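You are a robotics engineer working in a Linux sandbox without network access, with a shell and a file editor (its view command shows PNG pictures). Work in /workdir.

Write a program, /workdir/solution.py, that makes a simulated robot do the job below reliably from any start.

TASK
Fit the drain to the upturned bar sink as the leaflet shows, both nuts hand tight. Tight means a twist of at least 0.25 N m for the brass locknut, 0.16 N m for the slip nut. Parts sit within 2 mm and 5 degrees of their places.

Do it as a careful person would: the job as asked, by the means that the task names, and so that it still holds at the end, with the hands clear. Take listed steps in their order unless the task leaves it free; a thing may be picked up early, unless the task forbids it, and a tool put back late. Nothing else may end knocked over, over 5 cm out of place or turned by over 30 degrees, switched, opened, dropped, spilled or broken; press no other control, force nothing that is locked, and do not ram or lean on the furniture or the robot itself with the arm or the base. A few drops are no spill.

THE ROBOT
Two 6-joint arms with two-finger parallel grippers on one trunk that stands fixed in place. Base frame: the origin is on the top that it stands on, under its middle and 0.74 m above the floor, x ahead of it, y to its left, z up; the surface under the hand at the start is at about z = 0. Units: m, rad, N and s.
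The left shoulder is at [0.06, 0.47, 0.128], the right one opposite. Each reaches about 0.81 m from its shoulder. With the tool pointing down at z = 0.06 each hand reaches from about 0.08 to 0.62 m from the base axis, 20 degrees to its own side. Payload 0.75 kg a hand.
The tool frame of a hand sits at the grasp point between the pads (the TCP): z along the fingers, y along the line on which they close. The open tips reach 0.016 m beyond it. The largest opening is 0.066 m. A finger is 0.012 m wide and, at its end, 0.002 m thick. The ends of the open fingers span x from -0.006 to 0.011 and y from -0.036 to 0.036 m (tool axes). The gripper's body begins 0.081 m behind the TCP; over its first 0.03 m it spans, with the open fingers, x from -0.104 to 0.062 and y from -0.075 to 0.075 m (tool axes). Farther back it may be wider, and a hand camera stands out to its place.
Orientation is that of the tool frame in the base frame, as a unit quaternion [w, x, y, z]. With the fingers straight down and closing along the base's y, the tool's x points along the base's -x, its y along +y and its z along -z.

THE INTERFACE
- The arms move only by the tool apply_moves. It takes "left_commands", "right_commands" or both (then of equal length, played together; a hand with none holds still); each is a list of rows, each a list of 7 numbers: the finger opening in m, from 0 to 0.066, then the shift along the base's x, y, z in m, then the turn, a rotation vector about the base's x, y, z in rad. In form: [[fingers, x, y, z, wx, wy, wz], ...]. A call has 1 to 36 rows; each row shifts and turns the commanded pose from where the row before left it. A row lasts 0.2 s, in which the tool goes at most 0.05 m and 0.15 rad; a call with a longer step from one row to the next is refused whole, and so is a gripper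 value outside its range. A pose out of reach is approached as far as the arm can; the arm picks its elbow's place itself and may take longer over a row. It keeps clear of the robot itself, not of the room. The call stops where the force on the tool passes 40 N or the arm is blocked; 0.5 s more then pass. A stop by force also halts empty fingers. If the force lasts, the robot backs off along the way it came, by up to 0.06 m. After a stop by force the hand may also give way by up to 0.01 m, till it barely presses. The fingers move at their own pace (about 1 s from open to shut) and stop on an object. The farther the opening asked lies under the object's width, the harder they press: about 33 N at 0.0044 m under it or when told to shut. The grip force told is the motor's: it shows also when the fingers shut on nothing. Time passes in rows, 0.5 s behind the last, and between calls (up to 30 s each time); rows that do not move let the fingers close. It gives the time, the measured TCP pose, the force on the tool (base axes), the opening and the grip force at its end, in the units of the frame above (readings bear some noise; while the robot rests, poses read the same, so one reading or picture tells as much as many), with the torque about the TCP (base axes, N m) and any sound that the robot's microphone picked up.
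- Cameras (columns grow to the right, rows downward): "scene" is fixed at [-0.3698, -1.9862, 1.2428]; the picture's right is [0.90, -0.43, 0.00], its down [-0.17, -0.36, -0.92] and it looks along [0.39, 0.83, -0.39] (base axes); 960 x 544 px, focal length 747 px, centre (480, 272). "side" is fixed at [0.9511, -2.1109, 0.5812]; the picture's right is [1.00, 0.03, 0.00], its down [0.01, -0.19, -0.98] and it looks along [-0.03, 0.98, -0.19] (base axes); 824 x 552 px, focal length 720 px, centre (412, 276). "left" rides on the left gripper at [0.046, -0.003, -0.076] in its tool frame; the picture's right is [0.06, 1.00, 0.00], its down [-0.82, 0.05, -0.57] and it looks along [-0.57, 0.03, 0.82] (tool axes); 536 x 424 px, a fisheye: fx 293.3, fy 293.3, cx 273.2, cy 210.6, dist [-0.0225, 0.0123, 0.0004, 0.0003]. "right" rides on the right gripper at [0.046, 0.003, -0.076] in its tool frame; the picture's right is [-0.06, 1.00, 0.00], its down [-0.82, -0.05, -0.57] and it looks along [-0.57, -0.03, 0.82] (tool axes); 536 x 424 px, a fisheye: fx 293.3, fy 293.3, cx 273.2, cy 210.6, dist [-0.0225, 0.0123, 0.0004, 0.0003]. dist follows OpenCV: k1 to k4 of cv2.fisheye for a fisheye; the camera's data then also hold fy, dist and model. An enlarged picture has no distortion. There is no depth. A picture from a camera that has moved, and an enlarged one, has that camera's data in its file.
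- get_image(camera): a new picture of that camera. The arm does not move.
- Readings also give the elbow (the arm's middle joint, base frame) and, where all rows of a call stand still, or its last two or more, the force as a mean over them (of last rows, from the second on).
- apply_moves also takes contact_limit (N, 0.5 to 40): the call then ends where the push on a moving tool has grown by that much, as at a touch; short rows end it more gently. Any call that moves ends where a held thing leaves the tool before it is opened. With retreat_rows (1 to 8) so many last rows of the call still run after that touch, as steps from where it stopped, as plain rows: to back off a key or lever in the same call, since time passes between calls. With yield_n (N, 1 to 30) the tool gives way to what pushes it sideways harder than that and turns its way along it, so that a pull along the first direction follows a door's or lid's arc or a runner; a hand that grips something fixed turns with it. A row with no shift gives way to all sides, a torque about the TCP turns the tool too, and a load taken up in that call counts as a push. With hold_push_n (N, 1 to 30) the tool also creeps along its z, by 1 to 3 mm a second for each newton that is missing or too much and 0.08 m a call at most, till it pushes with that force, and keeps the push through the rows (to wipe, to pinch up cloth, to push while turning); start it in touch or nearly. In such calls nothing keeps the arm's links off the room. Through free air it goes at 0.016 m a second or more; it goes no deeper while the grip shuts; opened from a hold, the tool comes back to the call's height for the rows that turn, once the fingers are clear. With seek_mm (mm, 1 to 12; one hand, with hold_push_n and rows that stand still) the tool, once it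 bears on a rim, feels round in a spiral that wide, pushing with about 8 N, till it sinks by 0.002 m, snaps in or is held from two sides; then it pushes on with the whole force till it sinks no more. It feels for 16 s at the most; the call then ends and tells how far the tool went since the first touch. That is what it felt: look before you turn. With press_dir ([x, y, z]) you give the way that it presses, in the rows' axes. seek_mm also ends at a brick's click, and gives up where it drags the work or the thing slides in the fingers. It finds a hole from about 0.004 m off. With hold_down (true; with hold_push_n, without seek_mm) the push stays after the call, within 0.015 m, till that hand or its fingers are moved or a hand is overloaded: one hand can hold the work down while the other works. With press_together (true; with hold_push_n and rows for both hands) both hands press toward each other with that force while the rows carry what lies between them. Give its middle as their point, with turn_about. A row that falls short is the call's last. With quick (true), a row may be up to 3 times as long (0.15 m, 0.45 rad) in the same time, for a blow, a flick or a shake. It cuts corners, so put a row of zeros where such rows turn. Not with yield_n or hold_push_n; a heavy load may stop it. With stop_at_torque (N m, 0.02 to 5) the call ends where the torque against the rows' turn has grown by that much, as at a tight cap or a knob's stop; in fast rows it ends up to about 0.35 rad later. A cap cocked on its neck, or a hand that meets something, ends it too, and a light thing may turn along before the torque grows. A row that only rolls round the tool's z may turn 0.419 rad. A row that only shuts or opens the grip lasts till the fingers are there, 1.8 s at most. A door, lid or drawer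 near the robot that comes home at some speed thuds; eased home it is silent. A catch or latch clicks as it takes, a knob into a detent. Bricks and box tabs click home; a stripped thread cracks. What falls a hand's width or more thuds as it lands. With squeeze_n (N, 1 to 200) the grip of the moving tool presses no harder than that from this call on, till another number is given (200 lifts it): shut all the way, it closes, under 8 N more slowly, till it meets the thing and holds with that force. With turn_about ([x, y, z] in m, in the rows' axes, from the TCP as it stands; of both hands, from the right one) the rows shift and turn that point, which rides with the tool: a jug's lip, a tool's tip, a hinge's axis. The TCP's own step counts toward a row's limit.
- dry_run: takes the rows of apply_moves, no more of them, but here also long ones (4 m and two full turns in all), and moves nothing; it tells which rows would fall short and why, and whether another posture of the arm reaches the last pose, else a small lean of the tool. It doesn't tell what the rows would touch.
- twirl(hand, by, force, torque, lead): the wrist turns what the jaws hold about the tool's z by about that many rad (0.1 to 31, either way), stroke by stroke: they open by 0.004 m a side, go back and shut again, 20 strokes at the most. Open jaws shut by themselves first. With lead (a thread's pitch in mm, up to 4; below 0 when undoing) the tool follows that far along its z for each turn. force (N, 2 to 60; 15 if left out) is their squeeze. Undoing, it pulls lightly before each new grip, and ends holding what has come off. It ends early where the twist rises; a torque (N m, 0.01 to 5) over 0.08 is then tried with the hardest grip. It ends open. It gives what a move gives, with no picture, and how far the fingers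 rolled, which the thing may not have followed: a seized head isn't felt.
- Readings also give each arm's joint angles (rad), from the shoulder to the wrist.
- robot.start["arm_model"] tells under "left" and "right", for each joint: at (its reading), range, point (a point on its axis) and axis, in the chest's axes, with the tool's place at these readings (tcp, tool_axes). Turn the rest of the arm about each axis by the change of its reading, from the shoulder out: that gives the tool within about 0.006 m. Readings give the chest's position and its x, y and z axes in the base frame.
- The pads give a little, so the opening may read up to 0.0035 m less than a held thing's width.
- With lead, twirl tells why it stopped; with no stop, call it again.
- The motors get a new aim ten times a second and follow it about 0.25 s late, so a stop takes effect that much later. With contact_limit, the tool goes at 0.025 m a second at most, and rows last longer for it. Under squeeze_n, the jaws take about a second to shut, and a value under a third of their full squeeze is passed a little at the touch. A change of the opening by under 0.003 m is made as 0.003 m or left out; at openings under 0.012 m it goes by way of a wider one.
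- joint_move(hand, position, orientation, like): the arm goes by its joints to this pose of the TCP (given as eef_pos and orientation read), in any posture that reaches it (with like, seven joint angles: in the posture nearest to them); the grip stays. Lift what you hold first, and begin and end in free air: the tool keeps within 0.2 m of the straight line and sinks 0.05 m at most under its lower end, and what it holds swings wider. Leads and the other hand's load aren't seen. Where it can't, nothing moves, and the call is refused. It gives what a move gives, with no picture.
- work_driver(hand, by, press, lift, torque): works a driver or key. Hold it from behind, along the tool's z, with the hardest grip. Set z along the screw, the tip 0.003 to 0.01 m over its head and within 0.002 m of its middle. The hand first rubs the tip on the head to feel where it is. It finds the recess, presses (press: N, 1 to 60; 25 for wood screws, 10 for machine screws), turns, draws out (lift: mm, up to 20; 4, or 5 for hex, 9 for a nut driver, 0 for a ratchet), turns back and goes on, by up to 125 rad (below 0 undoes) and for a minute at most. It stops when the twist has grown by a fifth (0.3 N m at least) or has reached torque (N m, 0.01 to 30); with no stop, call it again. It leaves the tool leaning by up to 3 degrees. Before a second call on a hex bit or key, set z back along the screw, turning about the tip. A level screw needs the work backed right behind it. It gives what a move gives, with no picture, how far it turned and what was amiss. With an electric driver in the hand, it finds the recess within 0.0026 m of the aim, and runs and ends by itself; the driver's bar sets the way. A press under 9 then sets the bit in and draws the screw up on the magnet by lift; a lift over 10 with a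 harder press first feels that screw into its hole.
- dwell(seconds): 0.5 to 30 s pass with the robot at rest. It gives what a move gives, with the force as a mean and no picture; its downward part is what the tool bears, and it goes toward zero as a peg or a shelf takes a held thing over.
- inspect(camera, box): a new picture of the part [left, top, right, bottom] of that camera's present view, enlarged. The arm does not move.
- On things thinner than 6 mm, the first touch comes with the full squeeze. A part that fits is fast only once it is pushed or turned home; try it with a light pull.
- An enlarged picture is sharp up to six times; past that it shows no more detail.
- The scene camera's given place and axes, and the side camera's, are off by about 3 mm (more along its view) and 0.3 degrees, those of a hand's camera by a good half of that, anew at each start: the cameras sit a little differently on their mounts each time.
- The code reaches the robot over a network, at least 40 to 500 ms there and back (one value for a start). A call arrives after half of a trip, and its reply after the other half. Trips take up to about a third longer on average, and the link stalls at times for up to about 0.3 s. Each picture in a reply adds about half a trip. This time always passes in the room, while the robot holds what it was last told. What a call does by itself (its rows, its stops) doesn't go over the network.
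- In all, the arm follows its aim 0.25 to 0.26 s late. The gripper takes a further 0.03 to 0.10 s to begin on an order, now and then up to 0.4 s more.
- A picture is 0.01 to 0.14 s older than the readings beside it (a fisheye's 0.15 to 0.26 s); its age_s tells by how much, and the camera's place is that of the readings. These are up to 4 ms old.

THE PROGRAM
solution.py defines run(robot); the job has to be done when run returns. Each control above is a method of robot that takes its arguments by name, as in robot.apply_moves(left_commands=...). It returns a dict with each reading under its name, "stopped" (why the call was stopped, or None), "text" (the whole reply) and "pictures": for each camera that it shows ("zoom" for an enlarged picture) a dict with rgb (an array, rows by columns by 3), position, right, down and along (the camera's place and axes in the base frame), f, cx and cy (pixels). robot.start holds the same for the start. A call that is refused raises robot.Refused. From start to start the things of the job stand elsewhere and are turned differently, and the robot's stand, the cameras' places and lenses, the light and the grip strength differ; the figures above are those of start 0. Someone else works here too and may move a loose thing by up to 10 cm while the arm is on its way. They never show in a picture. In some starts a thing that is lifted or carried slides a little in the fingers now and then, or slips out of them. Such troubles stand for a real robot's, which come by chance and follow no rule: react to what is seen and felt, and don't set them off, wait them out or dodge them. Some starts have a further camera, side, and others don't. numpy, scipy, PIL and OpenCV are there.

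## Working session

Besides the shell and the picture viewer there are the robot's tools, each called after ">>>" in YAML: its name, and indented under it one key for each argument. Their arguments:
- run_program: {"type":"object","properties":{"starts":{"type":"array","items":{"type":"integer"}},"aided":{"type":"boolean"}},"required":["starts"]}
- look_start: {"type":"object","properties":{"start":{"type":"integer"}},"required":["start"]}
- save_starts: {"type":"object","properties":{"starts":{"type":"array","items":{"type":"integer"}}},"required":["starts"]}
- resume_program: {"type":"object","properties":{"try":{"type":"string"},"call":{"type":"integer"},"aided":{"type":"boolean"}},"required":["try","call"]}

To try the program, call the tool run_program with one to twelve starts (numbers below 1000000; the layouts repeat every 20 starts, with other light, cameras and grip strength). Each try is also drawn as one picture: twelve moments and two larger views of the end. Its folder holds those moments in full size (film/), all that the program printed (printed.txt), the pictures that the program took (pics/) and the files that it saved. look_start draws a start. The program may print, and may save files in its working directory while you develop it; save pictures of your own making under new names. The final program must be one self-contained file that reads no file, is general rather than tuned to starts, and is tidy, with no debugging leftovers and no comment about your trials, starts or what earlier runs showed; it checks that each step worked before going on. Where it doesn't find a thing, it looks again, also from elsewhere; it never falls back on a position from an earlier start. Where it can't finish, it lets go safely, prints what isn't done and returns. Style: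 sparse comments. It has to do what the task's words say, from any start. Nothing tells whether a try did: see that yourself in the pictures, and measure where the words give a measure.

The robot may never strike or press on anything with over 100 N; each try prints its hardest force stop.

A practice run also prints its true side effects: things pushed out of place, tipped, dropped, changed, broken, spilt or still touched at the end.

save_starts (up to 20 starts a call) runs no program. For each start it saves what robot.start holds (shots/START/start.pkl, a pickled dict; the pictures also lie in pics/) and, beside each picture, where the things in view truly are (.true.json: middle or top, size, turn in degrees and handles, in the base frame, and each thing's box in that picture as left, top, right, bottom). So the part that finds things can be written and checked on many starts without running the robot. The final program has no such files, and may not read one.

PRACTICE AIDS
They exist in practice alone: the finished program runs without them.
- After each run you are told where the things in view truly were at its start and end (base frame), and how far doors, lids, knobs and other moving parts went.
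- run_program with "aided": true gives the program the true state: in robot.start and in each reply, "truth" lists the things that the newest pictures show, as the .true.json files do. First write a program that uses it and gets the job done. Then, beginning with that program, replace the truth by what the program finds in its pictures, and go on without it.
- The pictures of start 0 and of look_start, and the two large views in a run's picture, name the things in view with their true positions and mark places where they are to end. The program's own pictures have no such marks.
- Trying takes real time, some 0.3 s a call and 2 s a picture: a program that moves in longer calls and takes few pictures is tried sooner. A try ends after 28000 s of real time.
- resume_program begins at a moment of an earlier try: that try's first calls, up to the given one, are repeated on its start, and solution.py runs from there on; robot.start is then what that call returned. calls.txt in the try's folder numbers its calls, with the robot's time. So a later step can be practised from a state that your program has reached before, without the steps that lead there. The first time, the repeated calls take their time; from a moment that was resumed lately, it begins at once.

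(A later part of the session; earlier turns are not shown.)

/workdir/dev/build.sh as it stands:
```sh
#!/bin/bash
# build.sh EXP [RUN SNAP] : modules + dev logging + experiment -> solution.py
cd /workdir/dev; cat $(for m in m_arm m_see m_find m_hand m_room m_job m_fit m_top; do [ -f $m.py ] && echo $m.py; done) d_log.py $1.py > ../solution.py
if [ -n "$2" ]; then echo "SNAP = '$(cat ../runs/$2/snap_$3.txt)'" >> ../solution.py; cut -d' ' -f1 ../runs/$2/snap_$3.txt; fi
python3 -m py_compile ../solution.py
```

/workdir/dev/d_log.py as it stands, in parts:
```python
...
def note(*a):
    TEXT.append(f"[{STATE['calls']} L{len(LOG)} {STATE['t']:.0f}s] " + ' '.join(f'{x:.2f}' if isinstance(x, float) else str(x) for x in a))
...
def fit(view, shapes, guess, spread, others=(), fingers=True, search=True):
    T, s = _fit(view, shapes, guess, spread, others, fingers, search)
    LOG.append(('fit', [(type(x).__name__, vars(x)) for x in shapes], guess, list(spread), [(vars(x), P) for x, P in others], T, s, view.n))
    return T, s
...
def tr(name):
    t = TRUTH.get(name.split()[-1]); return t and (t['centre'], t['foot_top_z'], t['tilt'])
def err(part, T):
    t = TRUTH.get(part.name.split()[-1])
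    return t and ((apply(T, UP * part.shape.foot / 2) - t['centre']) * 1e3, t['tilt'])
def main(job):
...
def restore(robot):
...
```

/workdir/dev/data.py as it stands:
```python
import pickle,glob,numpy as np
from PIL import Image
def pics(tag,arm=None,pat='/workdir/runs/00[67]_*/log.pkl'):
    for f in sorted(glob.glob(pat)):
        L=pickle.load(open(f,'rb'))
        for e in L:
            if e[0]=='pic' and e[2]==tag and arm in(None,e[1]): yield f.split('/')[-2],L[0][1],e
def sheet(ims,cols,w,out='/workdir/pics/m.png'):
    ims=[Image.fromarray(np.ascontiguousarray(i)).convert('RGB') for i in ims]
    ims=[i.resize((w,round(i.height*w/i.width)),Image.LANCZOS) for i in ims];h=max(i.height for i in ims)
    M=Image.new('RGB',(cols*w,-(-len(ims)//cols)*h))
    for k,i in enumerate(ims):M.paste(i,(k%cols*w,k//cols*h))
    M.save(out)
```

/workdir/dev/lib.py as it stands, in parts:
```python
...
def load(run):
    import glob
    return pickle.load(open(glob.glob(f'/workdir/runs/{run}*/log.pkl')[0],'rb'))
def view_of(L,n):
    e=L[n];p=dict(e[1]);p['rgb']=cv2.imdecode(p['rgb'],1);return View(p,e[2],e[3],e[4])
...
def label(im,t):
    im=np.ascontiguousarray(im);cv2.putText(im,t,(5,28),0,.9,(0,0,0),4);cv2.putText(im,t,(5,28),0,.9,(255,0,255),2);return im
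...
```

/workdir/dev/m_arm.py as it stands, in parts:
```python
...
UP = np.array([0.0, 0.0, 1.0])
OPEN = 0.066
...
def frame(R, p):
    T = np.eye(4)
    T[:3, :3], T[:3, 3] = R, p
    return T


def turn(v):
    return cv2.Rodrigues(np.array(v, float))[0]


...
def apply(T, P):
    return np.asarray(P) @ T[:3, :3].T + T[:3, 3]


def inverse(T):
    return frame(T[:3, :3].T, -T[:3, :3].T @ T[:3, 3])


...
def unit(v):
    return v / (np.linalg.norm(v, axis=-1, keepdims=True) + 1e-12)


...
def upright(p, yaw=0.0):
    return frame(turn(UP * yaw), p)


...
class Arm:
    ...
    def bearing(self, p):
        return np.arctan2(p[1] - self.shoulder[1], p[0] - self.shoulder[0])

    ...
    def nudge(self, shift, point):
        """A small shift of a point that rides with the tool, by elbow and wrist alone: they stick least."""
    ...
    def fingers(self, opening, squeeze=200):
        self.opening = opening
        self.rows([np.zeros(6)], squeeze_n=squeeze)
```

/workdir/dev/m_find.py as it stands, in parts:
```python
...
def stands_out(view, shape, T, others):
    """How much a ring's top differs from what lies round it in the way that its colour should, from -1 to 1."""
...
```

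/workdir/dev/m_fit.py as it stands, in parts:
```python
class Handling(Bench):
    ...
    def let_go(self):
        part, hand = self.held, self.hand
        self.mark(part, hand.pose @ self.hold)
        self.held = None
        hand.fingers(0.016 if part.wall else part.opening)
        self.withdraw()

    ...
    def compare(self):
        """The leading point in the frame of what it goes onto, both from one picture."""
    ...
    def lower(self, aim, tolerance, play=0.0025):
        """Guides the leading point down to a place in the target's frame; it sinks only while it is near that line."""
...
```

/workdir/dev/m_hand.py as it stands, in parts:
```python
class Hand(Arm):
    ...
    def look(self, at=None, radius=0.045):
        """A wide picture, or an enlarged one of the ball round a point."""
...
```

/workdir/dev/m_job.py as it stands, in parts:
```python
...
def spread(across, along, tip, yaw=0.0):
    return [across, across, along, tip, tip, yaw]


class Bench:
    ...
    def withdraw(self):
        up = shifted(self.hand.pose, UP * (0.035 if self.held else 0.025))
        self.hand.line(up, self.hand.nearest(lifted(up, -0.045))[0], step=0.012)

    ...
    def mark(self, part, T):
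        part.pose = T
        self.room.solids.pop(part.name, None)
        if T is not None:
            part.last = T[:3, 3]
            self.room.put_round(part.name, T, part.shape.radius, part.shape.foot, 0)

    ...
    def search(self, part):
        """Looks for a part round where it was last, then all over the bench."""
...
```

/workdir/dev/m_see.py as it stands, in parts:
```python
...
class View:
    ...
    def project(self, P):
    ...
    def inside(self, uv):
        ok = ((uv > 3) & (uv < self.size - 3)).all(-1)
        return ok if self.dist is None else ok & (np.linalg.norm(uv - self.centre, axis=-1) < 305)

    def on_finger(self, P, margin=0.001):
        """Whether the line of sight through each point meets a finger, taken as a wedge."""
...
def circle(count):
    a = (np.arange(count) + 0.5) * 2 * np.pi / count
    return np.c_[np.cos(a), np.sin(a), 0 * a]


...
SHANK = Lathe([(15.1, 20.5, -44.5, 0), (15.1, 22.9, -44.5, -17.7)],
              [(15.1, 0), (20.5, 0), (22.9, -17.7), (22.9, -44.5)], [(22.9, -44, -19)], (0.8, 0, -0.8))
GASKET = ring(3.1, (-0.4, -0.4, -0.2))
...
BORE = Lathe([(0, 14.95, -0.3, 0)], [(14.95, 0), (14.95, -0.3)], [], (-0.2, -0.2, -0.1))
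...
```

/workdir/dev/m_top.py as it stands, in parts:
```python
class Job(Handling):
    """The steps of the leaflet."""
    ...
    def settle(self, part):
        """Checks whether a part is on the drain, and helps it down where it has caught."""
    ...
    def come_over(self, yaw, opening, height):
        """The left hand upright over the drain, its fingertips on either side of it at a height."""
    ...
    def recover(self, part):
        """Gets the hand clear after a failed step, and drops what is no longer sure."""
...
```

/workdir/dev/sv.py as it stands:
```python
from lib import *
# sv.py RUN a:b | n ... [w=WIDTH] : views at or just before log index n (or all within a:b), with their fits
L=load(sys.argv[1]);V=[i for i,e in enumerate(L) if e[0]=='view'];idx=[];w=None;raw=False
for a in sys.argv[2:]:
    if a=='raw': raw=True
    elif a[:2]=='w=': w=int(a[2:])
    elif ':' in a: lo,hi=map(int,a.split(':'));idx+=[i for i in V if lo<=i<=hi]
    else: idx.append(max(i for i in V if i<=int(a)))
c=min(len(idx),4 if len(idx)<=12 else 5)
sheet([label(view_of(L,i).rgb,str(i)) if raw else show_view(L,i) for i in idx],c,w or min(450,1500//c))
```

```bash
cd /workdir/dev; cp -r m_*.py bak2/; cat > e32.py <<'E'


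def unhang2(self, E):
    way, facing = self.sink[:3, :3] @ E[:3, 2], self.left.bearing(self.sink[:3, 3])
    self.come_over(facing + (np.arctan2(way[1], way[0]) - facing + np.pi / 2) % np.pi - np.pi / 2, OPEN, -0.012)
    at = self.lower(UP * (E[2, 3] - 0.006), 0.0007)
    note("    ring", tr("gasket"))
    self.hand.fingers(0.057)
    at = self.compare()
    note("    pinched", self.hand.width * 1e3, self.hand.reply["left_finger_force"], tr("gasket"))
    for _ in range(6):
        if at[2] > -0.041 and self.hand.force[2] < 12:
            at = self.nudge(np.r_[-0.7 * at[:2], max(-0.004, -0.043 - at[2])])
            note("    ring", tr("gasket"))
    self.hand.fingers(OPEN)
    self.withdraw()
Job.unhang = unhang2
def job(robot):
    b = restore(robot)
    b.let_go(); b.mark(b.gasket, None)
    for k in range(4):
        try: b.settle(b.gasket)
        except Failed as e: note('FAILED', e); b.recover(b.gasket)
        if b.gasket in b.stack: break
    print('tries', k, b.gasket in b.stack, tr('gasket'), tr('sink'))
run = main(job)
E
./build.sh e32 059_start19 gask_down
```

```text
78
```

>>> resume_program:
  try: "059_start19"
  call: 78
  aided: true

```text
start 19: the program ran to its end; ended at 241 s after 92 calls; force stops 0; side effects: none; picture: runs/060_start19/film.png
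truly, at the start (base frame, m): drain gasket middle [0.207, -0.062, 0.023], turned -94.0 degrees; friction washer middle [0.201, -0.158, 0.022], turned -94.0 degrees; flanged tailpiece middle [0.377, -0.121, 0.058], turned -94.0 degrees; brass locknut middle [0.406, -0.19, 0.019], turned 79.0 degrees; slip nut middle [0.403, -0.06, 0.022], turned 91.0 degrees; upturned bar sink middle [0.302, 0.14, 0.076], turned -90.0 degrees; drain parts board middle [0.287, -0.116, 0.01], turned -94.0 degrees; sink drain leaflet middle [0.581, -0.198, 0.133], turned -91.0 degrees
truly, at the end (base frame, m): drain gasket middle [0.303, 0.139, 0.14], turned -58.0 degrees; friction washer middle [0.201, -0.158, 0.022], turned -94.0 degrees; flanged tailpiece middle [0.377, -0.121, 0.058], turned -94.0 degrees; brass locknut middle [0.406, -0.19, 0.019], turned 79.0 degrees; slip nut middle [0.403, -0.06, 0.022], turned 91.0 degrees; upturned bar sink middle [0.302, 0.14, 0.076], turned -90.0 degrees; drain parts board middle [0.287, -0.116, 0.01], turned -94.0 degrees; sink drain leaflet middle [0.581, -0.198, 0.133], turned -91.0 degrees
tries 3 False ([0.303, 0.139, 0.14], [0.12, 0.16], 25) ([0.302, 0.14, 0.076], [0.0, 0.151], 0)
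real 136 cpu 8 pictures 49
```

```bash
cd /workdir/runs; r=$(ls -d 060*); grep -v "\] sink" $r/trace.txt | cut -c1-200 | sed 's/  H .*S /S /' | head -60
```

```text
[85 L21 126s]   on drain gasket 0.64 0.85 [ -0.4  -2.7 -28.3] [-18.3 -10.1] [28.9 19.3 21.7 18.3 30.3 22.5 63.8 62.6] ([0.301, 0.139, 0.122], [0.107, 0.137], 22)
[91 L33 136s]   rel [-1.1  0.3 12.8] [-0.2  0.1]  0.78 H [ 0.  0. 16.] S [305.5 139.3 150.1] [0.3 0. ] F [ 1.7 -1.4  3.3]
[93 L37 139s]   rel [  1.4   2.  -13.3] [0.  0.3]  0.83 H [ 0.  0. 16.] S [305.4 138.9 149.5] [ 0.2 -0. ] F [ 0.7 -2.8  3.7]
[94 L40 139s]   rel [  1.2   1.8 -14. ] [0.  0.2]  0.77 H [ 0.  0. 16.] S [305.5 139.1 149.9] [ 0.3 -0. ] F [ 0.7 -2.8  3.7]
[96 L44 142s]   rel [ -1.5   1.1 -21.5] [-0.6 -0.4]  0.79 H [ 0.  0. 16.] S [305.4 139.1 149.7] [ 0.3 -0. ] F [ 2.1 -3.3  3.6]
[98 L48 144s]   rel [  0.7  -0.5 -24.6] [-0. -1.]  0.76 H [ 0.  0. 16.] S [305.3 139.1 149.8] [ 0.3 -0.1] F [ 1.5 -2.4  3.2]
[100 L52 147s]   rel [ -0.4   0.7 -31.5] [-0.1 -1. ]  0.80 H [ 0.  0. 16.] S [305.2 138.9 149.5] [ 0.3 -0.1] F [ 1.4 -2.5  3.7]
[102 L56 149s]   rel [  0.1   0.  -34.5] [ 0.1 -1.5]  0.74 H [ 0.  0. 16.] S [305.2 138.9 149.7] [ 0.4 -0.1] F [ 1.9 -2.8  3.1]
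[102 L56 149s]     ring ([0.301, 0.139, 0.122], [0.107, 0.137], 22)
[104 L60 151s]   rel [  0.   -0.3 -34.8] [ 0.1 -1.5]  0.77 H [ 0.  0. 16.] S [305.2 138.9 149.7] [ 0.3 -0.1] F [-0.1  0.5  2.9]
[104 L60 151s]     pinched 58.60 8.60 ([0.301, 0.139, 0.122], [0.107, 0.137], 21)
[106 L64 153s]   rel [ -0.   -0.3 -36.5] [ 0.2 -1.6]  0.73 H [ 0.  0. 16.] S [305.3 139.  149.8] [ 0.3 -0.2] F [ 2.3 -2.4 10.4]
[106 L64 153s]     ring ([0.301, 0.139, 0.122], [0.107, 0.137], 21)
[108 L68 156s]   rel [  0.1  -0.3 -40.4] [ 0.5 -2. ]  0.76 H [ 0.  0. 16.] S [305.3 138.9 149.6] [ 0.4 -0.2] F [ 1.  -0.9 10.1]
[108 L68 156s]     ring ([0.301, 0.139, 0.122], [0.107, 0.137], 21)
[109 L69 158s] STOP stopped in row 3 (left hand): the held thing left the tool; the commanded pose is now the measured one
[109 L69 158s] FAILED the left arm was stopped in row 3 (left hand): the held thing left the tool; the commanded pose is now the measured one
[115 L89 167s]   on drain gasket 0.58 0.72 [  1.    0.4 -28.3] [ 2.4 22.3] [18.1 16.1 26.9 25.  58.4 49.8 28.1 24.6] ([0.302, 0.141, 0.122], [0.103, 0.14], 22)
[121 L101 177s]   rel [-0.5  1.  11.5] [0.2 0.4]  0.78 H [ 0.  0. 16.] S [306.4 135.5 150.2] [ 0.2 -0.4] F [ 1.4 -2.5  3.6]
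[123 L105 180s]   rel [ -0.8   1.5 -11.7] [-0.3  0.2]  0.82 H [ 0.  0. 16.] S [306.5 135.8 149.7] [ 0.1 -0.4] F [ 1.  -2.1  4.2]
[124 L108 180s]   rel [ -0.8   1.6 -11.9] [-0.3  0.2]  0.81 H [ 0.  0. 16.] S [306.4 135.8 149.7] [ 0.1 -0.4] F [ 1.  -2.1  4.2]
[126 L112 183s]   rel [  0.7   0.5 -20.1] [ 0.1 -0.3]  0.77 H [ 0.  0. 16.] S [306.3 135.7 149.6] [ 0.1 -0.3] F [ 2.8 -1.6  3.7]
[128 L116 185s]   rel [ -0.1  -0.2 -27. ] [ 0.1 -0.8]  0.76 H [ 0.  0. 16.] S [306.3 135.7 149.8] [ 0.1 -0.3] F [ 2.8 -3.   3.3]
[130 L120 187s]   rel [ -0.3   0.2 -31.5] [ 0.2 -0.9]  0.79 H [ 0.  0. 16.] S [306.4 135.7 149.8] [ 0.  -0.4] F [ 1.  -2.8  4.4]
[132 L124 189s]   rel [ -0.5   0.5 -36.9] [ 0.4 -1.1]  0.76 H [ 0.  0. 16.] S [306.5 135.8 149.8] [ 0.  -0.3] F [ 2.4 -3.8  3.4]
[134 L128 191s]   rel [ -0.7   0.8 -37.3] [ 0.3 -1.1]  0.77 H [ 0.  0. 16.] S [306.5 135.7 149.8] [ 0.  -0.3] F [ 2.3 -1.3  1.5]
[136 L132 193s]   rel [ -0.7   0.8 -37.4] [ 0.3 -1. ]  0.76 H [ 0.  0. 16.] S [306.4 135.8 149.7] [ 0.  -0.4] F [-1.1  1.9  0.2]
[138 L136 195s]   rel [  0.3  -0.7 -37.5] [ 0.6 -1.4]  0.75 H [ 0.  0. 16.] S [306.5 135.7 149.5] [ 0.1 -0.4] F [-0.5  0.6  1.2]
[140 L140 197s]   rel [  0.6   0.1 -37.5] [ 0.7 -1.2]  0.76 H [ 0.  0. 16.] S [306.5 135.7 149.8] [ 0.1 -0.3] F [-1.1  2.8 -0.3]
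[140 L140 197s]     ring ([0.302, 0.141, 0.122], [0.103, 0.14], 22)
[141 L141 200s] STOP stopped in row 1 (left hand): the held thing left the tool; the commanded pose is now the measured one
[141 L141 200s] FAILED the left arm was stopped in row 1 (left hand): the held thing left the tool; the commanded pose is now the measured one
[147 L161 207s]   on drain gasket 0.18 0.65 [  0.   -0.5 -25.6] [ -5.2 -23.5] [16.  17.2 18.1 14.9 15.  16.5 17.4 18.1] ([0.303, 0.139, 0.14], [0.12, 0.16], 25)
[151 L179 212s]   on drain gasket 0.26 0.65 [  0.3  -2.3 -27.7] [-12.1  24.5] [18.1 23.  21.  24.6 23.1 25.7 24.4 20.7] ([0.303, 0.139, 0.14], [0.12, 0.16], 25)
[155 L197 220s]   on drain gasket 0.31 0.63 [  1.1  -1.1 -19.2] [ 18.9 -16.5] [17.6 22.6 31.2 20.5 27.5 20.3 23.5 15.3] ([0.303, 0.139, 0.14], [0.12, 0.16], 25)
[160 L216 226s]   on drain gasket 0.22 0.66 [  0.1  -0.7 -25.6] [ -4.9 -23.2] [11.8 16.7 20.7 11.  18.3 16.7 17.6 22.1] ([0.303, 0.139, 0.14], [0.12, 0.16], 25)
[164 L234 232s]   on drain gasket 0.28 0.65 [ -0.2  -2.2 -26.7] [-13.8  25.6] [17.8 12.6 23.8 15.4 24.3 27.8 27.6 23.1] ([0.303, 0.139, 0.14], [0.12, 0.16], 25)
[168 L252 240s]   on drain gasket 0.26 0.16 [ -0.1  -0.  -25.2] [ 8.  26.3] [13.6 25.5 18.1 18.1 26.  21.9 24.2 16.1] ([0.303, 0.139, 0.14], [0.12, 0.16], 25)
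```

```bash
cd /workdir/dev; cat > e33.py <<'E'


def ring_seen(self):
    view = self.hand.look(apply(self.target, -0.02 * UP), 0.05)
    S = self.target
    G = [upright(UP * h) for h in (-0.02, -0.0414)] + [frame(turn(w), -0.027 * UP) for w in circle(6) * 0.3]
    T, s = max([fit(view, [GASKET], S @ E, spread(0.001, 0.003, 0.1), [(SHANK, S)]) for E in G], key=lambda f: f[1])
    E = inverse(S) @ T
    note("    ring", s, E[:3, 3] * 1e3, np.degrees(E[:2, 2]), tr("gasket"))
def unhang2(self, E):
    high, facing = -unit(E[:3, 2] * [1, 1, 0]), self.left.bearing(self.sink[:3, 3])
    way = self.sink[:3, :3] @ high
    note("   high", high * 10)
    self.come_over(facing + (np.arctan2(way[1], way[0]) - facing) % np.pi - np.pi / 2, 0.051, -0.003)
    at = self.lower(-0.01 * UP - 0.0008 * high, 0.0007)
    for _ in range(12):
        if at[2] > -0.032 and self.hand.force[2] < 16:
            aside = high * np.interp(at[2], [-0.019, -0.014], [0.0016, -0.0008])
            at = self.nudge(np.r_[0.8 * (aside - at)[:2], -0.003])
            ring_seen(self)
    self.withdraw()
Job.unhang = unhang2
def job(robot):
    b = restore(robot)
    b.let_go(); b.mark(b.gasket, None)
    for k in range(4):
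        try: b.settle(b.gasket)
        except Failed as e: note('FAILED', e); b.recover(b.gasket)
        if b.gasket in b.stack: break
    print('tries', k, b.gasket in b.stack, tr('gasket'), tr('sink'))
run = main(job)
E
./build.sh e33 059_start19 gask_down
```

```text
78
```

>>> resume_program:
  try: "059_start19"
  call: 78
  aided: true

```text
start 19: the program ran to its end; ended at 179 s after 57 calls; force stops 0; side effects: none; picture: runs/061_start19/film.png
truly, at the start (base frame, m): drain gasket middle [0.207, -0.062, 0.023], turned -94.0 degrees; friction washer middle [0.201, -0.158, 0.022], turned -94.0 degrees; flanged tailpiece middle [0.377, -0.121, 0.058], turned -94.0 degrees; brass locknut middle [0.406, -0.19, 0.019], turned 79.0 degrees; slip nut middle [0.403, -0.06, 0.022], turned 91.0 degrees; upturned bar sink middle [0.302, 0.14, 0.076], turned -90.0 degrees; drain parts board middle [0.287, -0.116, 0.01], turned -94.0 degrees; sink drain leaflet middle [0.581, -0.198, 0.133], turned -91.0 degrees
truly, at the end (base frame, m): drain gasket middle [0.303, 0.14, 0.108], turned -52.0 degrees; friction washer middle [0.201, -0.158, 0.022], turned -94.0 degrees; flanged tailpiece middle [0.377, -0.121, 0.058], turned -94.0 degrees; brass locknut middle [0.406, -0.19, 0.019], turned 79.0 degrees; slip nut middle [0.403, -0.06, 0.022], turned 91.0 degrees; upturned bar sink middle [0.302, 0.14, 0.076], turned -90.0 degrees; drain parts board middle [0.287, -0.116, 0.01], turned -94.0 degrees; sink drain leaflet middle [0.581, -0.198, 0.133], turned -91.0 degrees
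tries 1 True ([0.303, 0.14, 0.108], [0.105, 0.11], 0) ([0.302, 0.14, 0.076], [0.0, 0.151], 0)
real 72 cpu 5 pictures 32
```

```bash
cd /workdir/runs; r=$(ls -d 061*); grep -v "\] sink" $r/trace.txt | cut -c1-200 | sed 's/  0\.[0-9]* H .*F / F /' | awk '/ring/{sub(/^\[[^]]*\] */,"");printf " | %s",$0;next}{printf "\n%s",$0}' | head -60; cd ../dev; ./build.sh e33 059_start23 gask_down
```

```text
[85 L21 126s]   on drain gasket 0.65 0.84 [ -0.4  -2.7 -28.3] [-18.3 -10.1] [25.7 21.2 20.  19.8 24.2 21.4 64.8 61.6] ([0.301, 0.139, 0.122], [0.107, 0.137], 22)
[85 L21 126s]    high [ 8.8  4.8 -0. ]
[91 L33 136s]   rel [-1.2  0.3 12.4] [-0.3  0.1] F [ 1.1 -2.3  5. ]
[93 L37 138s]   rel [ 0.2  1.9 -6.3] [-0.   0.2] F [ 2.8 -2.7  4.2]
[94 L40 138s]   rel [ 0.1  2.  -6.5] [-0.   0.2] F [ 2.8 -2.7  4.2]
[96 L44 141s]   rel [-0.2  0.7 -7.2] [-0.1 -0.1] F [ 0.5 -1.5  2.9]
[98 L48 143s]   rel [-0.3 -0.7 -7.6] [-0.1 -0.5] F [ 1.6 -1.7  2.5]
[100 L52 145s]   rel [-0.5 -1.1 -9.5] [-0.1 -0.6] F [ 2.5 -3.1  4.2]
[102 L56 147s]   rel [ -0.9  -0.9 -12.1] [-0.1 -0.6] F [ 2.1 -3.3  3.8] | ring 0.71 [ -1.2  -1.3 -29. ] [-15.9 -10.5] ([0.301, 0.139, 0.122], [0.107, 0.137], 22)
[105 L70 150s]   rel [ -0.6  -1.3 -13.7] [ 0.1 -0.7] F [ 1.8 -2.2  3.8] | ring 0.70 [ -1.1  -1.3 -29.1] [-15.8 -10.3] ([0.301, 0.139, 0.122], [0.107, 0.137], 22)
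[108 L84 152s]   rel [ -0.7  -0.4 -16.6] [ 0.2 -0.7] F [ 3.5 -6.  13.3] | ring 0.68 [ -0.6  -0.8 -28.5] [-16.5   1.5] ([0.301, 0.14, 0.121], [0.107, 0.136], 18)
[111 L98 155s]   rel [ -0.1  -0.4 -17.1] [ 0.7 -0.9] F [ 2.6 -3.9 14.9] | ring 0.66 [ -0.5  -0.9 -27.7] [-16.5   2.9] ([0.302, 0.139, 0.122], [0.108, 0.136], 17)
[114 L112 158s]   rel [  0.5   0.7 -21.9] [ 0.8 -0.8] F [ 1.6 -2.   2.9] | ring 0.75 [  1.5  -0.4 -41.7] [-2.5  6. ] ([0.303, 0.14, 0.108], [0.105, 0.11], 0)
[117 L126 160s]   rel [  0.6   1.4 -26.7] [ 1.  -0.7] F [ 2.  -2.3  3.1] | ring 0.76 [  1.6  -0.4 -41.4] [-3.6  6.6] ([0.303, 0.14, 0.108], [0.105, 0.11], 0)
[120 L140 163s]   rel [  1.7   0.5 -28.3] [ 1.4 -1. ] F [ 2.9 -1.4  3.9] | ring 0.77 [  1.4  -0.5 -41.4] [-3.5  6.6] ([0.303, 0.14, 0.108], [0.105, 0.11], 0)
[123 L154 166s]   rel [  1.4   0.9 -32. ] [ 1.4 -1. ] F [ 1.1 -1.1  3.7] | ring 0.75 [  1.6  -0.5 -41.3] [-3.7  7. ] ([0.303, 0.14, 0.108], [0.105, 0.11], 0)
[126 L168 169s]   rel [  1.    1.4 -34.1] [ 1.4 -0.9] F [ 1.2 -1.8  3.4] | ring 0.69 [  1.5  -0.5 -41.3] [-4.   7.4] ([0.303, 0.14, 0.108], [0.105, 0.11], 0)
[133 L198 177s]   on drain gasket 0.52 0.99 [  2.1  -1.5 -42.1] [0.4 0.7] [51.5 16.6 17.2 22.9 24.  30.5 24.5 26.1] ([0.303, 0.14, 0.108], [0.105, 0.11], 0)
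[133 L198 177s] SNAP gask_on 13375
```

```bash
cd /workdir/runs; for r in 059_start23 059_start18 057_start1 057_start2 057_start6 058_start8; do echo $r $(cut -d' ' -f1 $r/snap_gask_down.txt); done; cd ../dev; sed -i 's/^            ring_seen(self)/            note("    ring", tr("gasket"))/' e33.py; ./build.sh e33 059_start23 gask_down
```

```text
059_start23 75
059_start18 70
057_start1 71
057_start2 75
057_start6 77
058_start8 75
75
```

>>> resume_program:
  try: "059_start23"
  call: 75
  aided: true

```text
start 23: the program ran to its end; ended at 216 s after 100 calls; force stops 0; side effects: none; picture: runs/062_start23/film.png
truly, at the start (base frame, m): drain gasket middle [0.194, -0.105, 0.023], turned -78.0 degrees; friction washer middle [0.213, -0.199, 0.022], turned -78.0 degrees; flanged tailpiece middle [0.373, -0.116, 0.058], turned -78.0 degrees; brass locknut middle [0.372, -0.044, 0.019], turned 84.0 degrees; slip nut middle [0.314, -0.216, 0.022], turned 168.0 degrees; drain parts board middle [0.285, -0.135, 0.01], turned -78.0 degrees; sink drain leaflet middle [0.546, -0.107, 0.133], turned -91.0 degrees; upturned bar sink middle [0.302, 0.14, 0.076], turned -90.0 degrees; screen panel middle [0.81, 0.37, 0.149], turned -90.0 degrees
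truly, at the end (base frame, m): drain gasket middle [0.301, 0.141, 0.108], turned -64.0 degrees; friction washer middle [0.213, -0.199, 0.022], turned -78.0 degrees; flanged tailpiece middle [0.373, -0.116, 0.058], turned -78.0 degrees; brass locknut middle [0.372, -0.044, 0.019], turned 84.0 degrees; slip nut middle [0.314, -0.216, 0.022], turned 168.0 degrees; upturned bar sink middle [0.302, 0.14, 0.076], turned -90.0 degrees; drain parts board middle [0.285, -0.135, 0.01], turned -78.0 degrees; sink drain leaflet middle [0.546, -0.107, 0.133], turned -91.0 degrees
tries 3 True ([0.301, 0.141, 0.108], [0.105, 0.11], 0) ([0.302, 0.14, 0.076], [0.0, 0.151], 0)
real 132 cpu 6 pictures 50
```

```bash
cd /workdir/dev; ./build.sh e33 059_start18 gask_down
```

```text
70
```

>>> resume_program:
  try: "059_start18"
  call: 70
  aided: true

```text
start 18: the program ran to its end; ended at 135 s after 9 calls; force stops 0; side effects: none; picture: runs/063_start18/film.png
truly, at the start (base frame, m): drain gasket middle [0.213, -0.058, 0.023], turned -92.0 degrees; friction washer middle [0.21, -0.153, 0.022], turned -92.0 degrees; flanged tailpiece middle [0.384, -0.112, 0.058], turned -92.0 degrees; brass locknut middle [0.311, -0.061, 0.019], turned -92.0 degrees; slip nut middle [0.418, -0.044, 0.022], turned -122.0 degrees; upturned bar sink middle [0.302, 0.14, 0.076], turned -90.0 degrees; drain parts board middle [0.294, -0.108, 0.01], turned -92.0 degrees; sink drain leaflet middle [0.572, -0.15, 0.133], turned -90.0 degrees
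truly, at the end (base frame, m): drain gasket middle [0.302, 0.14, 0.108], turned -49.0 degrees; friction washer middle [0.21, -0.153, 0.022], turned -92.0 degrees; flanged tailpiece middle [0.384, -0.112, 0.058], turned -92.0 degrees; brass locknut middle [0.311, -0.061, 0.019], turned -92.0 degrees; slip nut middle [0.418, -0.044, 0.022], turned -122.0 degrees; upturned bar sink middle [0.302, 0.14, 0.076], turned -90.0 degrees; drain parts board middle [0.294, -0.108, 0.01], turned -92.0 degrees
tries 0 True ([0.302, 0.14, 0.108], [0.105, 0.11], 0) ([0.302, 0.14, 0.076], [0.0, 0.151], 0)
real 15 cpu 1 pictures 3
```

```bash
cd /workdir/dev; ./build.sh e33 057_start2 gask_down
```

```text
75
```

>>> resume_program:
  try: "057_start2"
  call: 75
  aided: true

```text
start 2: the program ran to its end; ended at 138 s after 54 calls; force stops 0; side effects: none; picture: runs/064_start2/film.png
truly, at the start (base frame, m): drain gasket middle [0.117, -0.133, 0.023], turned -87.0 degrees; friction washer middle [0.123, -0.228, 0.022], turned -87.0 degrees; flanged tailpiece middle [0.292, -0.17, 0.058], turned -87.0 degrees; brass locknut middle [0.322, -0.098, 0.019], turned -96.0 degrees; slip nut middle [0.265, -0.25, 0.022], turned 81.0 degrees; sink drain leaflet middle [0.472, -0.2, 0.133], turned -90.0 degrees; drain parts board middle [0.203, -0.176, 0.01], turned -87.0 degrees; screen panel middle [0.71, 0.32, 0.149], turned -90.0 degrees
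truly, at the end (base frame, m): drain gasket middle [0.201, 0.089, 0.108], turned -98.0 degrees; friction washer middle [0.123, -0.229, 0.022], turned -87.0 degrees; flanged tailpiece middle [0.292, -0.17, 0.058], turned -87.0 degrees; brass locknut middle [0.322, -0.098, 0.019], turned -96.0 degrees; slip nut middle [0.265, -0.25, 0.022], turned 81.0 degrees; upturned bar sink middle [0.202, 0.09, 0.076], turned -90.0 degrees; sink drain leaflet middle [0.472, -0.2, 0.133], turned -90.0 degrees; drain parts board middle [0.203, -0.176, 0.01], turned -87.0 degrees
tries 1 True ([0.201, 0.089, 0.108], [0.105, 0.11], 0) ([0.202, 0.09, 0.076], [0.0, 0.151], 0)
real 64 cpu 3 pictures 25
```

```bash
cd /workdir/dev; ./build.sh e33 057_start6 gask_down
```

```text
77
```

>>> resume_program:
  try: "057_start6"
  call: 77
  aided: true

```text
start 6: the program ran to its end; ended at 126 s after 44 calls; force stops 0; side effects: none; picture: runs/065_start6/film.png
truly, at the start (base frame, m): drain gasket middle [0.219, -0.072, 0.023], turned -90.0 degrees; friction washer middle [0.219, -0.168, 0.022], turned -90.0 degrees; flanged tailpiece middle [0.392, -0.12, 0.058], turned -90.0 degrees; brass locknut middle [0.322, -0.048, 0.019], turned 104.0 degrees; slip nut middle [0.31, -0.194, 0.022], turned -109.0 degrees; upturned bar sink middle [0.302, 0.14, 0.076], turned -90.0 degrees; drain parts board middle [0.302, -0.12, 0.01], turned -90.0 degrees; sink drain leaflet middle [0.561, -0.127, 0.133], turned -86.0 degrees
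truly, at the end (base frame, m): drain gasket middle [0.302, 0.141, 0.108], turned -59.0 degrees; friction washer middle [0.219, -0.168, 0.022], turned -90.0 degrees; flanged tailpiece middle [0.392, -0.12, 0.058], turned -90.0 degrees; brass locknut middle [0.322, -0.048, 0.019], turned 104.0 degrees; slip nut middle [0.31, -0.194, 0.022], turned -109.0 degrees; upturned bar sink middle [0.302, 0.14, 0.076], turned -90.0 degrees; drain parts board middle [0.302, -0.12, 0.01], turned -90.0 degrees
tries 1 True ([0.302, 0.141, 0.108], [0.105, 0.11], 0) ([0.302, 0.14, 0.076], [0.0, 0.151], 0)
real 48 cpu 3 pictures 21
```

```bash
cd /workdir/dev; cat > sp.py <<'E'
from lib import *
import re,glob
from multiprocessing import Pool
def one(run):
    L=load(run);out=[]
    for l in open(f'/workdir/runs/{run}/trace.txt'):
        m=re.search(r' L(\d+).*\] spot tailpiece ([\d.]+) ([\d.]+).*array\(\[(.*)\]\), (\d+)',l)
        if not m: continue
        n=int(m[1]);e=L[n-1];v=view_of(L,e[7]);T=e[5];err=np.array([float(x) for x in m[4].split(',')])
        out.append((run,n,np.hypot(*err[:2])<20 and m[5]=='0',float(m[2]),e[6],stands_out(v,BORE,T,[]),T[2,3]))
        if len(out)>250: break
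    return out
if __name__=='__main__':
    A=sum(Pool(2).map(one,[r.split('/')[-1] for a in sys.argv[1:] for r in sorted(glob.glob(f'/workdir/runs/{a}*'))]),[])
    for ok in (True,False):
        B=sorted([a for a in A if a[2]==ok],key=lambda a:(a[4]+.3*a[5])*(1 if ok else -1))
        print(ok,len(B))
        for a in B[:14]: print('  ',a[0],a[1],'scan %.2f sup %.2f dark %.2f z %.3f'%a[3:])
E
python3 sp.py 051 057 058 059
```

```text
True 33
   059_start14 143 scan 0.73 sup 0.33 dark 0.99 z 0.111
   059_start14 128 scan 0.60 sup 0.37 dark 0.99 z 0.120
   059_start14 93 scan 0.49 sup 0.42 dark 0.97 z 0.114
   059_start14 150 scan 0.66 sup 0.46 dark 0.86 z 0.108
   059_start14 113 scan 0.58 sup 0.50 dark 0.87 z 0.109
   051_start7 93 scan 0.62 sup 0.55 dark 0.95 z 0.109
   059_start13 93 scan 0.56 sup 0.60 dark 0.95 z 0.112
   051_start5 93 scan 0.68 sup 0.60 dark 0.96 z 0.110
   059_start23 93 scan 0.50 sup 0.61 dark 0.97 z 0.111
   058_start10 93 scan 0.54 sup 0.61 dark 0.97 z 0.113
   059_start27 93 scan 0.62 sup 0.61 dark 0.98 z 0.110
   051_start6 904 scan 0.70 sup 0.71 dark 0.68 z 0.109
   059_start25 93 scan 0.72 sup 0.64 dark 0.96 z 0.111
   059_start17 105 scan 0.61 sup 0.74 dark 0.66 z 0.111
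False 257
   059_start14 863 scan 0.52 sup 0.51 dark 0.31 z 0.212
   059_start14 1218 scan 0.54 sup 0.44 dark 0.43 z 0.207
   059_start14 1790 scan 0.55 sup 0.37 dark 0.39 z 0.212
   059_start14 1652 scan 0.56 sup 0.44 dark 0.13 z 0.214
   059_start14 1888 scan 0.55 sup 0.31 dark 0.49 z 0.223
   059_start14 1028 scan 0.57 sup 0.31 dark 0.49 z 0.226
   058_start4 93 scan 0.49 sup 0.31 dark 0.47 z 0.123
   059_start14 847 scan 0.55 sup 0.30 dark 0.49 z 0.226
   059_start14 838 scan 0.41 sup 0.21 dark 0.73 z 0.219
   059_start14 1462 scan 0.57 sup 0.27 dark 0.50 z 0.225
   059_start14 1530 scan 0.52 sup 0.31 dark 0.36 z 0.223
   059_start14 1964 scan 0.52 sup 0.33 dark 0.24 z 0.212
   059_start14 1855 scan 0.53 sup 0.18 dark 0.72 z 0.217
   059_start14 999 scan 0.54 sup 0.18 dark 0.73 z 0.217
```

```bash
cd /workdir/runs; cat 05[1789]*/trace.txt | grep "\] spot" | grep -v tailpiece | sed 's/slip nut/slip/' | python3 -c "
import sys,re,numpy as np
T,F=[],[]
for l in sys.stdin:
    w=l.split();m=re.search(r'array\(\[(.*)\]\), (\d+)',l)
    if not m: continue
    e=np.array([float(x) for x in m[1].split(',')]);s,o=float(w[6]),float(w[7])
    (T if np.hypot(*e[:2])<20 and abs(e[2])<15 else F).append((round(s+.3*o,2),w[4],w[5],s,o,m[2]))
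print(len(T),sorted(T)[:10]);print(len(F),sorted(F)[::-1][:14])"
```

```text
119 [(0.8, 'locknut', '0.53', 0.65, 0.5, '16'), (0.81, 'locknut', '0.80', 0.56, 0.82, '0'), (0.82, 'locknut', '0.78', 0.59, 0.78, '0'), (0.84, 'slip', '0.86', 0.59, 0.83, '0'), (0.86, 'locknut', '0.58', 0.73, 0.43, '16'), (0.9, 'locknut', '0.88', 0.64, 0.86, '0'), (0.9, 'slip', '0.80', 0.67, 0.76, '21'), (0.92, 'locknut', '0.82', 0.63, 0.97, '0'), (0.92, 'slip', '0.87', 0.65, 0.89, '24'), (0.93, 'locknut', '0.56', 0.68, 0.84, '0')]
1076 [(0.81, 'slip', '0.41', 0.74, 0.23, '24'), (0.79, 'slip', '0.45', 0.72, 0.23, '24'), (0.79, 'slip', '0.41', 0.72, 0.22, '24'), (0.78, 'slip', '0.44', 0.71, 0.24, '24'), (0.78, 'slip', '0.41', 0.71, 0.22, '24'), (0.77, 'slip', '0.43', 0.72, 0.16, '24'), (0.77, 'slip', '0.42', 0.7, 0.25, '24'), (0.77, 'slip', '0.42', 0.69, 0.26, '24'), (0.77, 'slip', '0.41', 0.7, 0.23, '24'), (0.76, 'slip', '0.42', 0.69, 0.25, '24'), (0.75, 'slip', '0.41', 0.69, 0.19, '24'), (0.75, 'slip', '0.41', 0.68, 0.23, '24'), (0.75, 'slip', '0.40', 0.69, 0.21, '24'), (0.74, 'slip', '0.44', 0.68, 0.2, '24')]
```

```bash
cd /workdir/dev; grep "\] spot slip nut 0\.[0-9]* 0\.[5-7]" ../runs/059_start23/trace.txt | head -8 | cut -c1-170; n=$(grep "\] spot slip nut 0\.4[0-9]* 0\.[5-7]" ../runs/059_start23/trace.txt | head -3 | sed 's/.* L\([0-9]*\) .*/\1/' | tr '\n' ' '); python3 sv.py 059_start23 $n w=400
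```

```text
[43 L102 58s] spot slip nut 0.86 0.59 0.83 [ 317.1 -212.3   28.7] 0.87 err (array([ 3. ,  3.8, -2.4]), 0)
[1116 L2889 1585s] spot slip nut 0.42 0.67 0.22 [237.8 160.7 144.8] 28.99 err (array([ -49.1,   10.6, -104.2]), 24)
[1304 L3551 1867s] spot slip nut 0.42 0.70 0.25 [238.3 160.4 144.4] 28.91 err (array([ -48.5,   10.3, -104.6]), 24)
[1500 L4262 2155s] spot slip nut 0.42 0.60 -0.03 [ 35.6 182.2 141.6] 28.63 err (array([-254.4,   30.8, -107.5]), 24)
[1574 L4566 2268s] spot slip nut 0.41 0.71 0.22 [240.6 162.5 145.1] 29.03 err (array([ -46.2,   12.4, -103.9]), 24)
[1658 L4872 2392s] spot slip nut 0.41 0.74 0.23 [240.  161.4 144.9] 28.92 err (array([ -46.8,   11.4, -104.1]), 24)
[1742 L5178 2517s] spot slip nut 0.41 0.68 0.23 [236.3 162.1 143.7] 29.02 err (array([ -50.5,   12. , -105.3]), 24)
[1825 L5459 2650s] spot slip nut 0.41 0.70 0.23 [239.  160.3 145.3] 28.96 err (array([ -47.8,   10.2, -103.7]), 24)
```

View /workdir/pics/m.png

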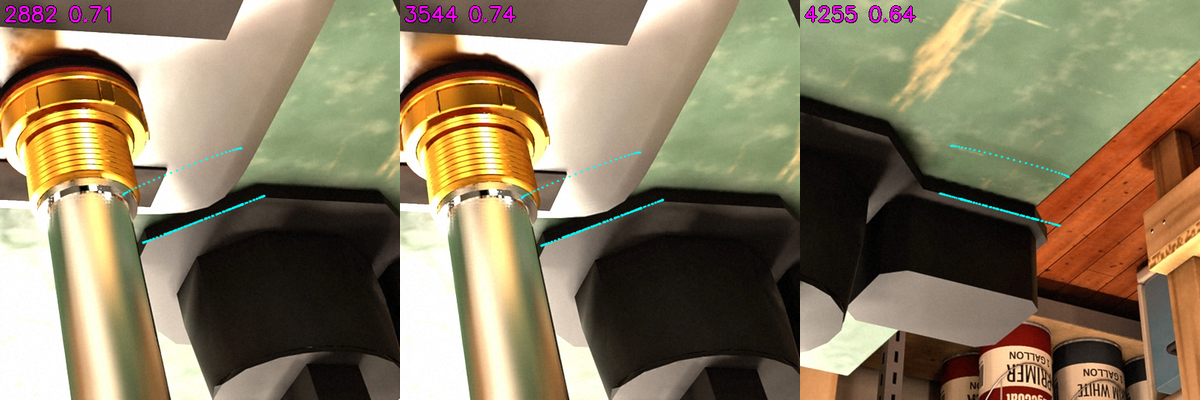

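```bash
cd /workdir/dev; python3 - <<'E'
from lib import *
L=load('059_start14')
W=[i for i,e in enumerate(L[:1320]) if e[0]=='view' and i>712 and e[1].get('model')=='fisheye']
print(W)
ims=[]
for i in W:
    v=view_of(L,i);P=np.array([.461,-.053,.029]);uv=v.project(P)
    if v.inside(uv) and not v.on_finger(P[None])[0]:
        x,y=np.clip(uv.astype(int),80,v.size-80);ims.append(label(cv2.resize(v.rgb[y-80:y+80,x-80:x+80],(370,370),interpolation=cv2.INTER_CUBIC),str(i)))
sheet(ims[:12],4,370)
E
```

```text
[717, 745, 765, 793, 821, 842, 858, 866, 883, 894, 905, 917, 934, 958, 982, 1010, 1023, 1035, 1043, 1067, 1079, 1095, 1116, 1132, 1156, 1180, 1213, 1229, 1249, 1273, 1289, 1313]
```

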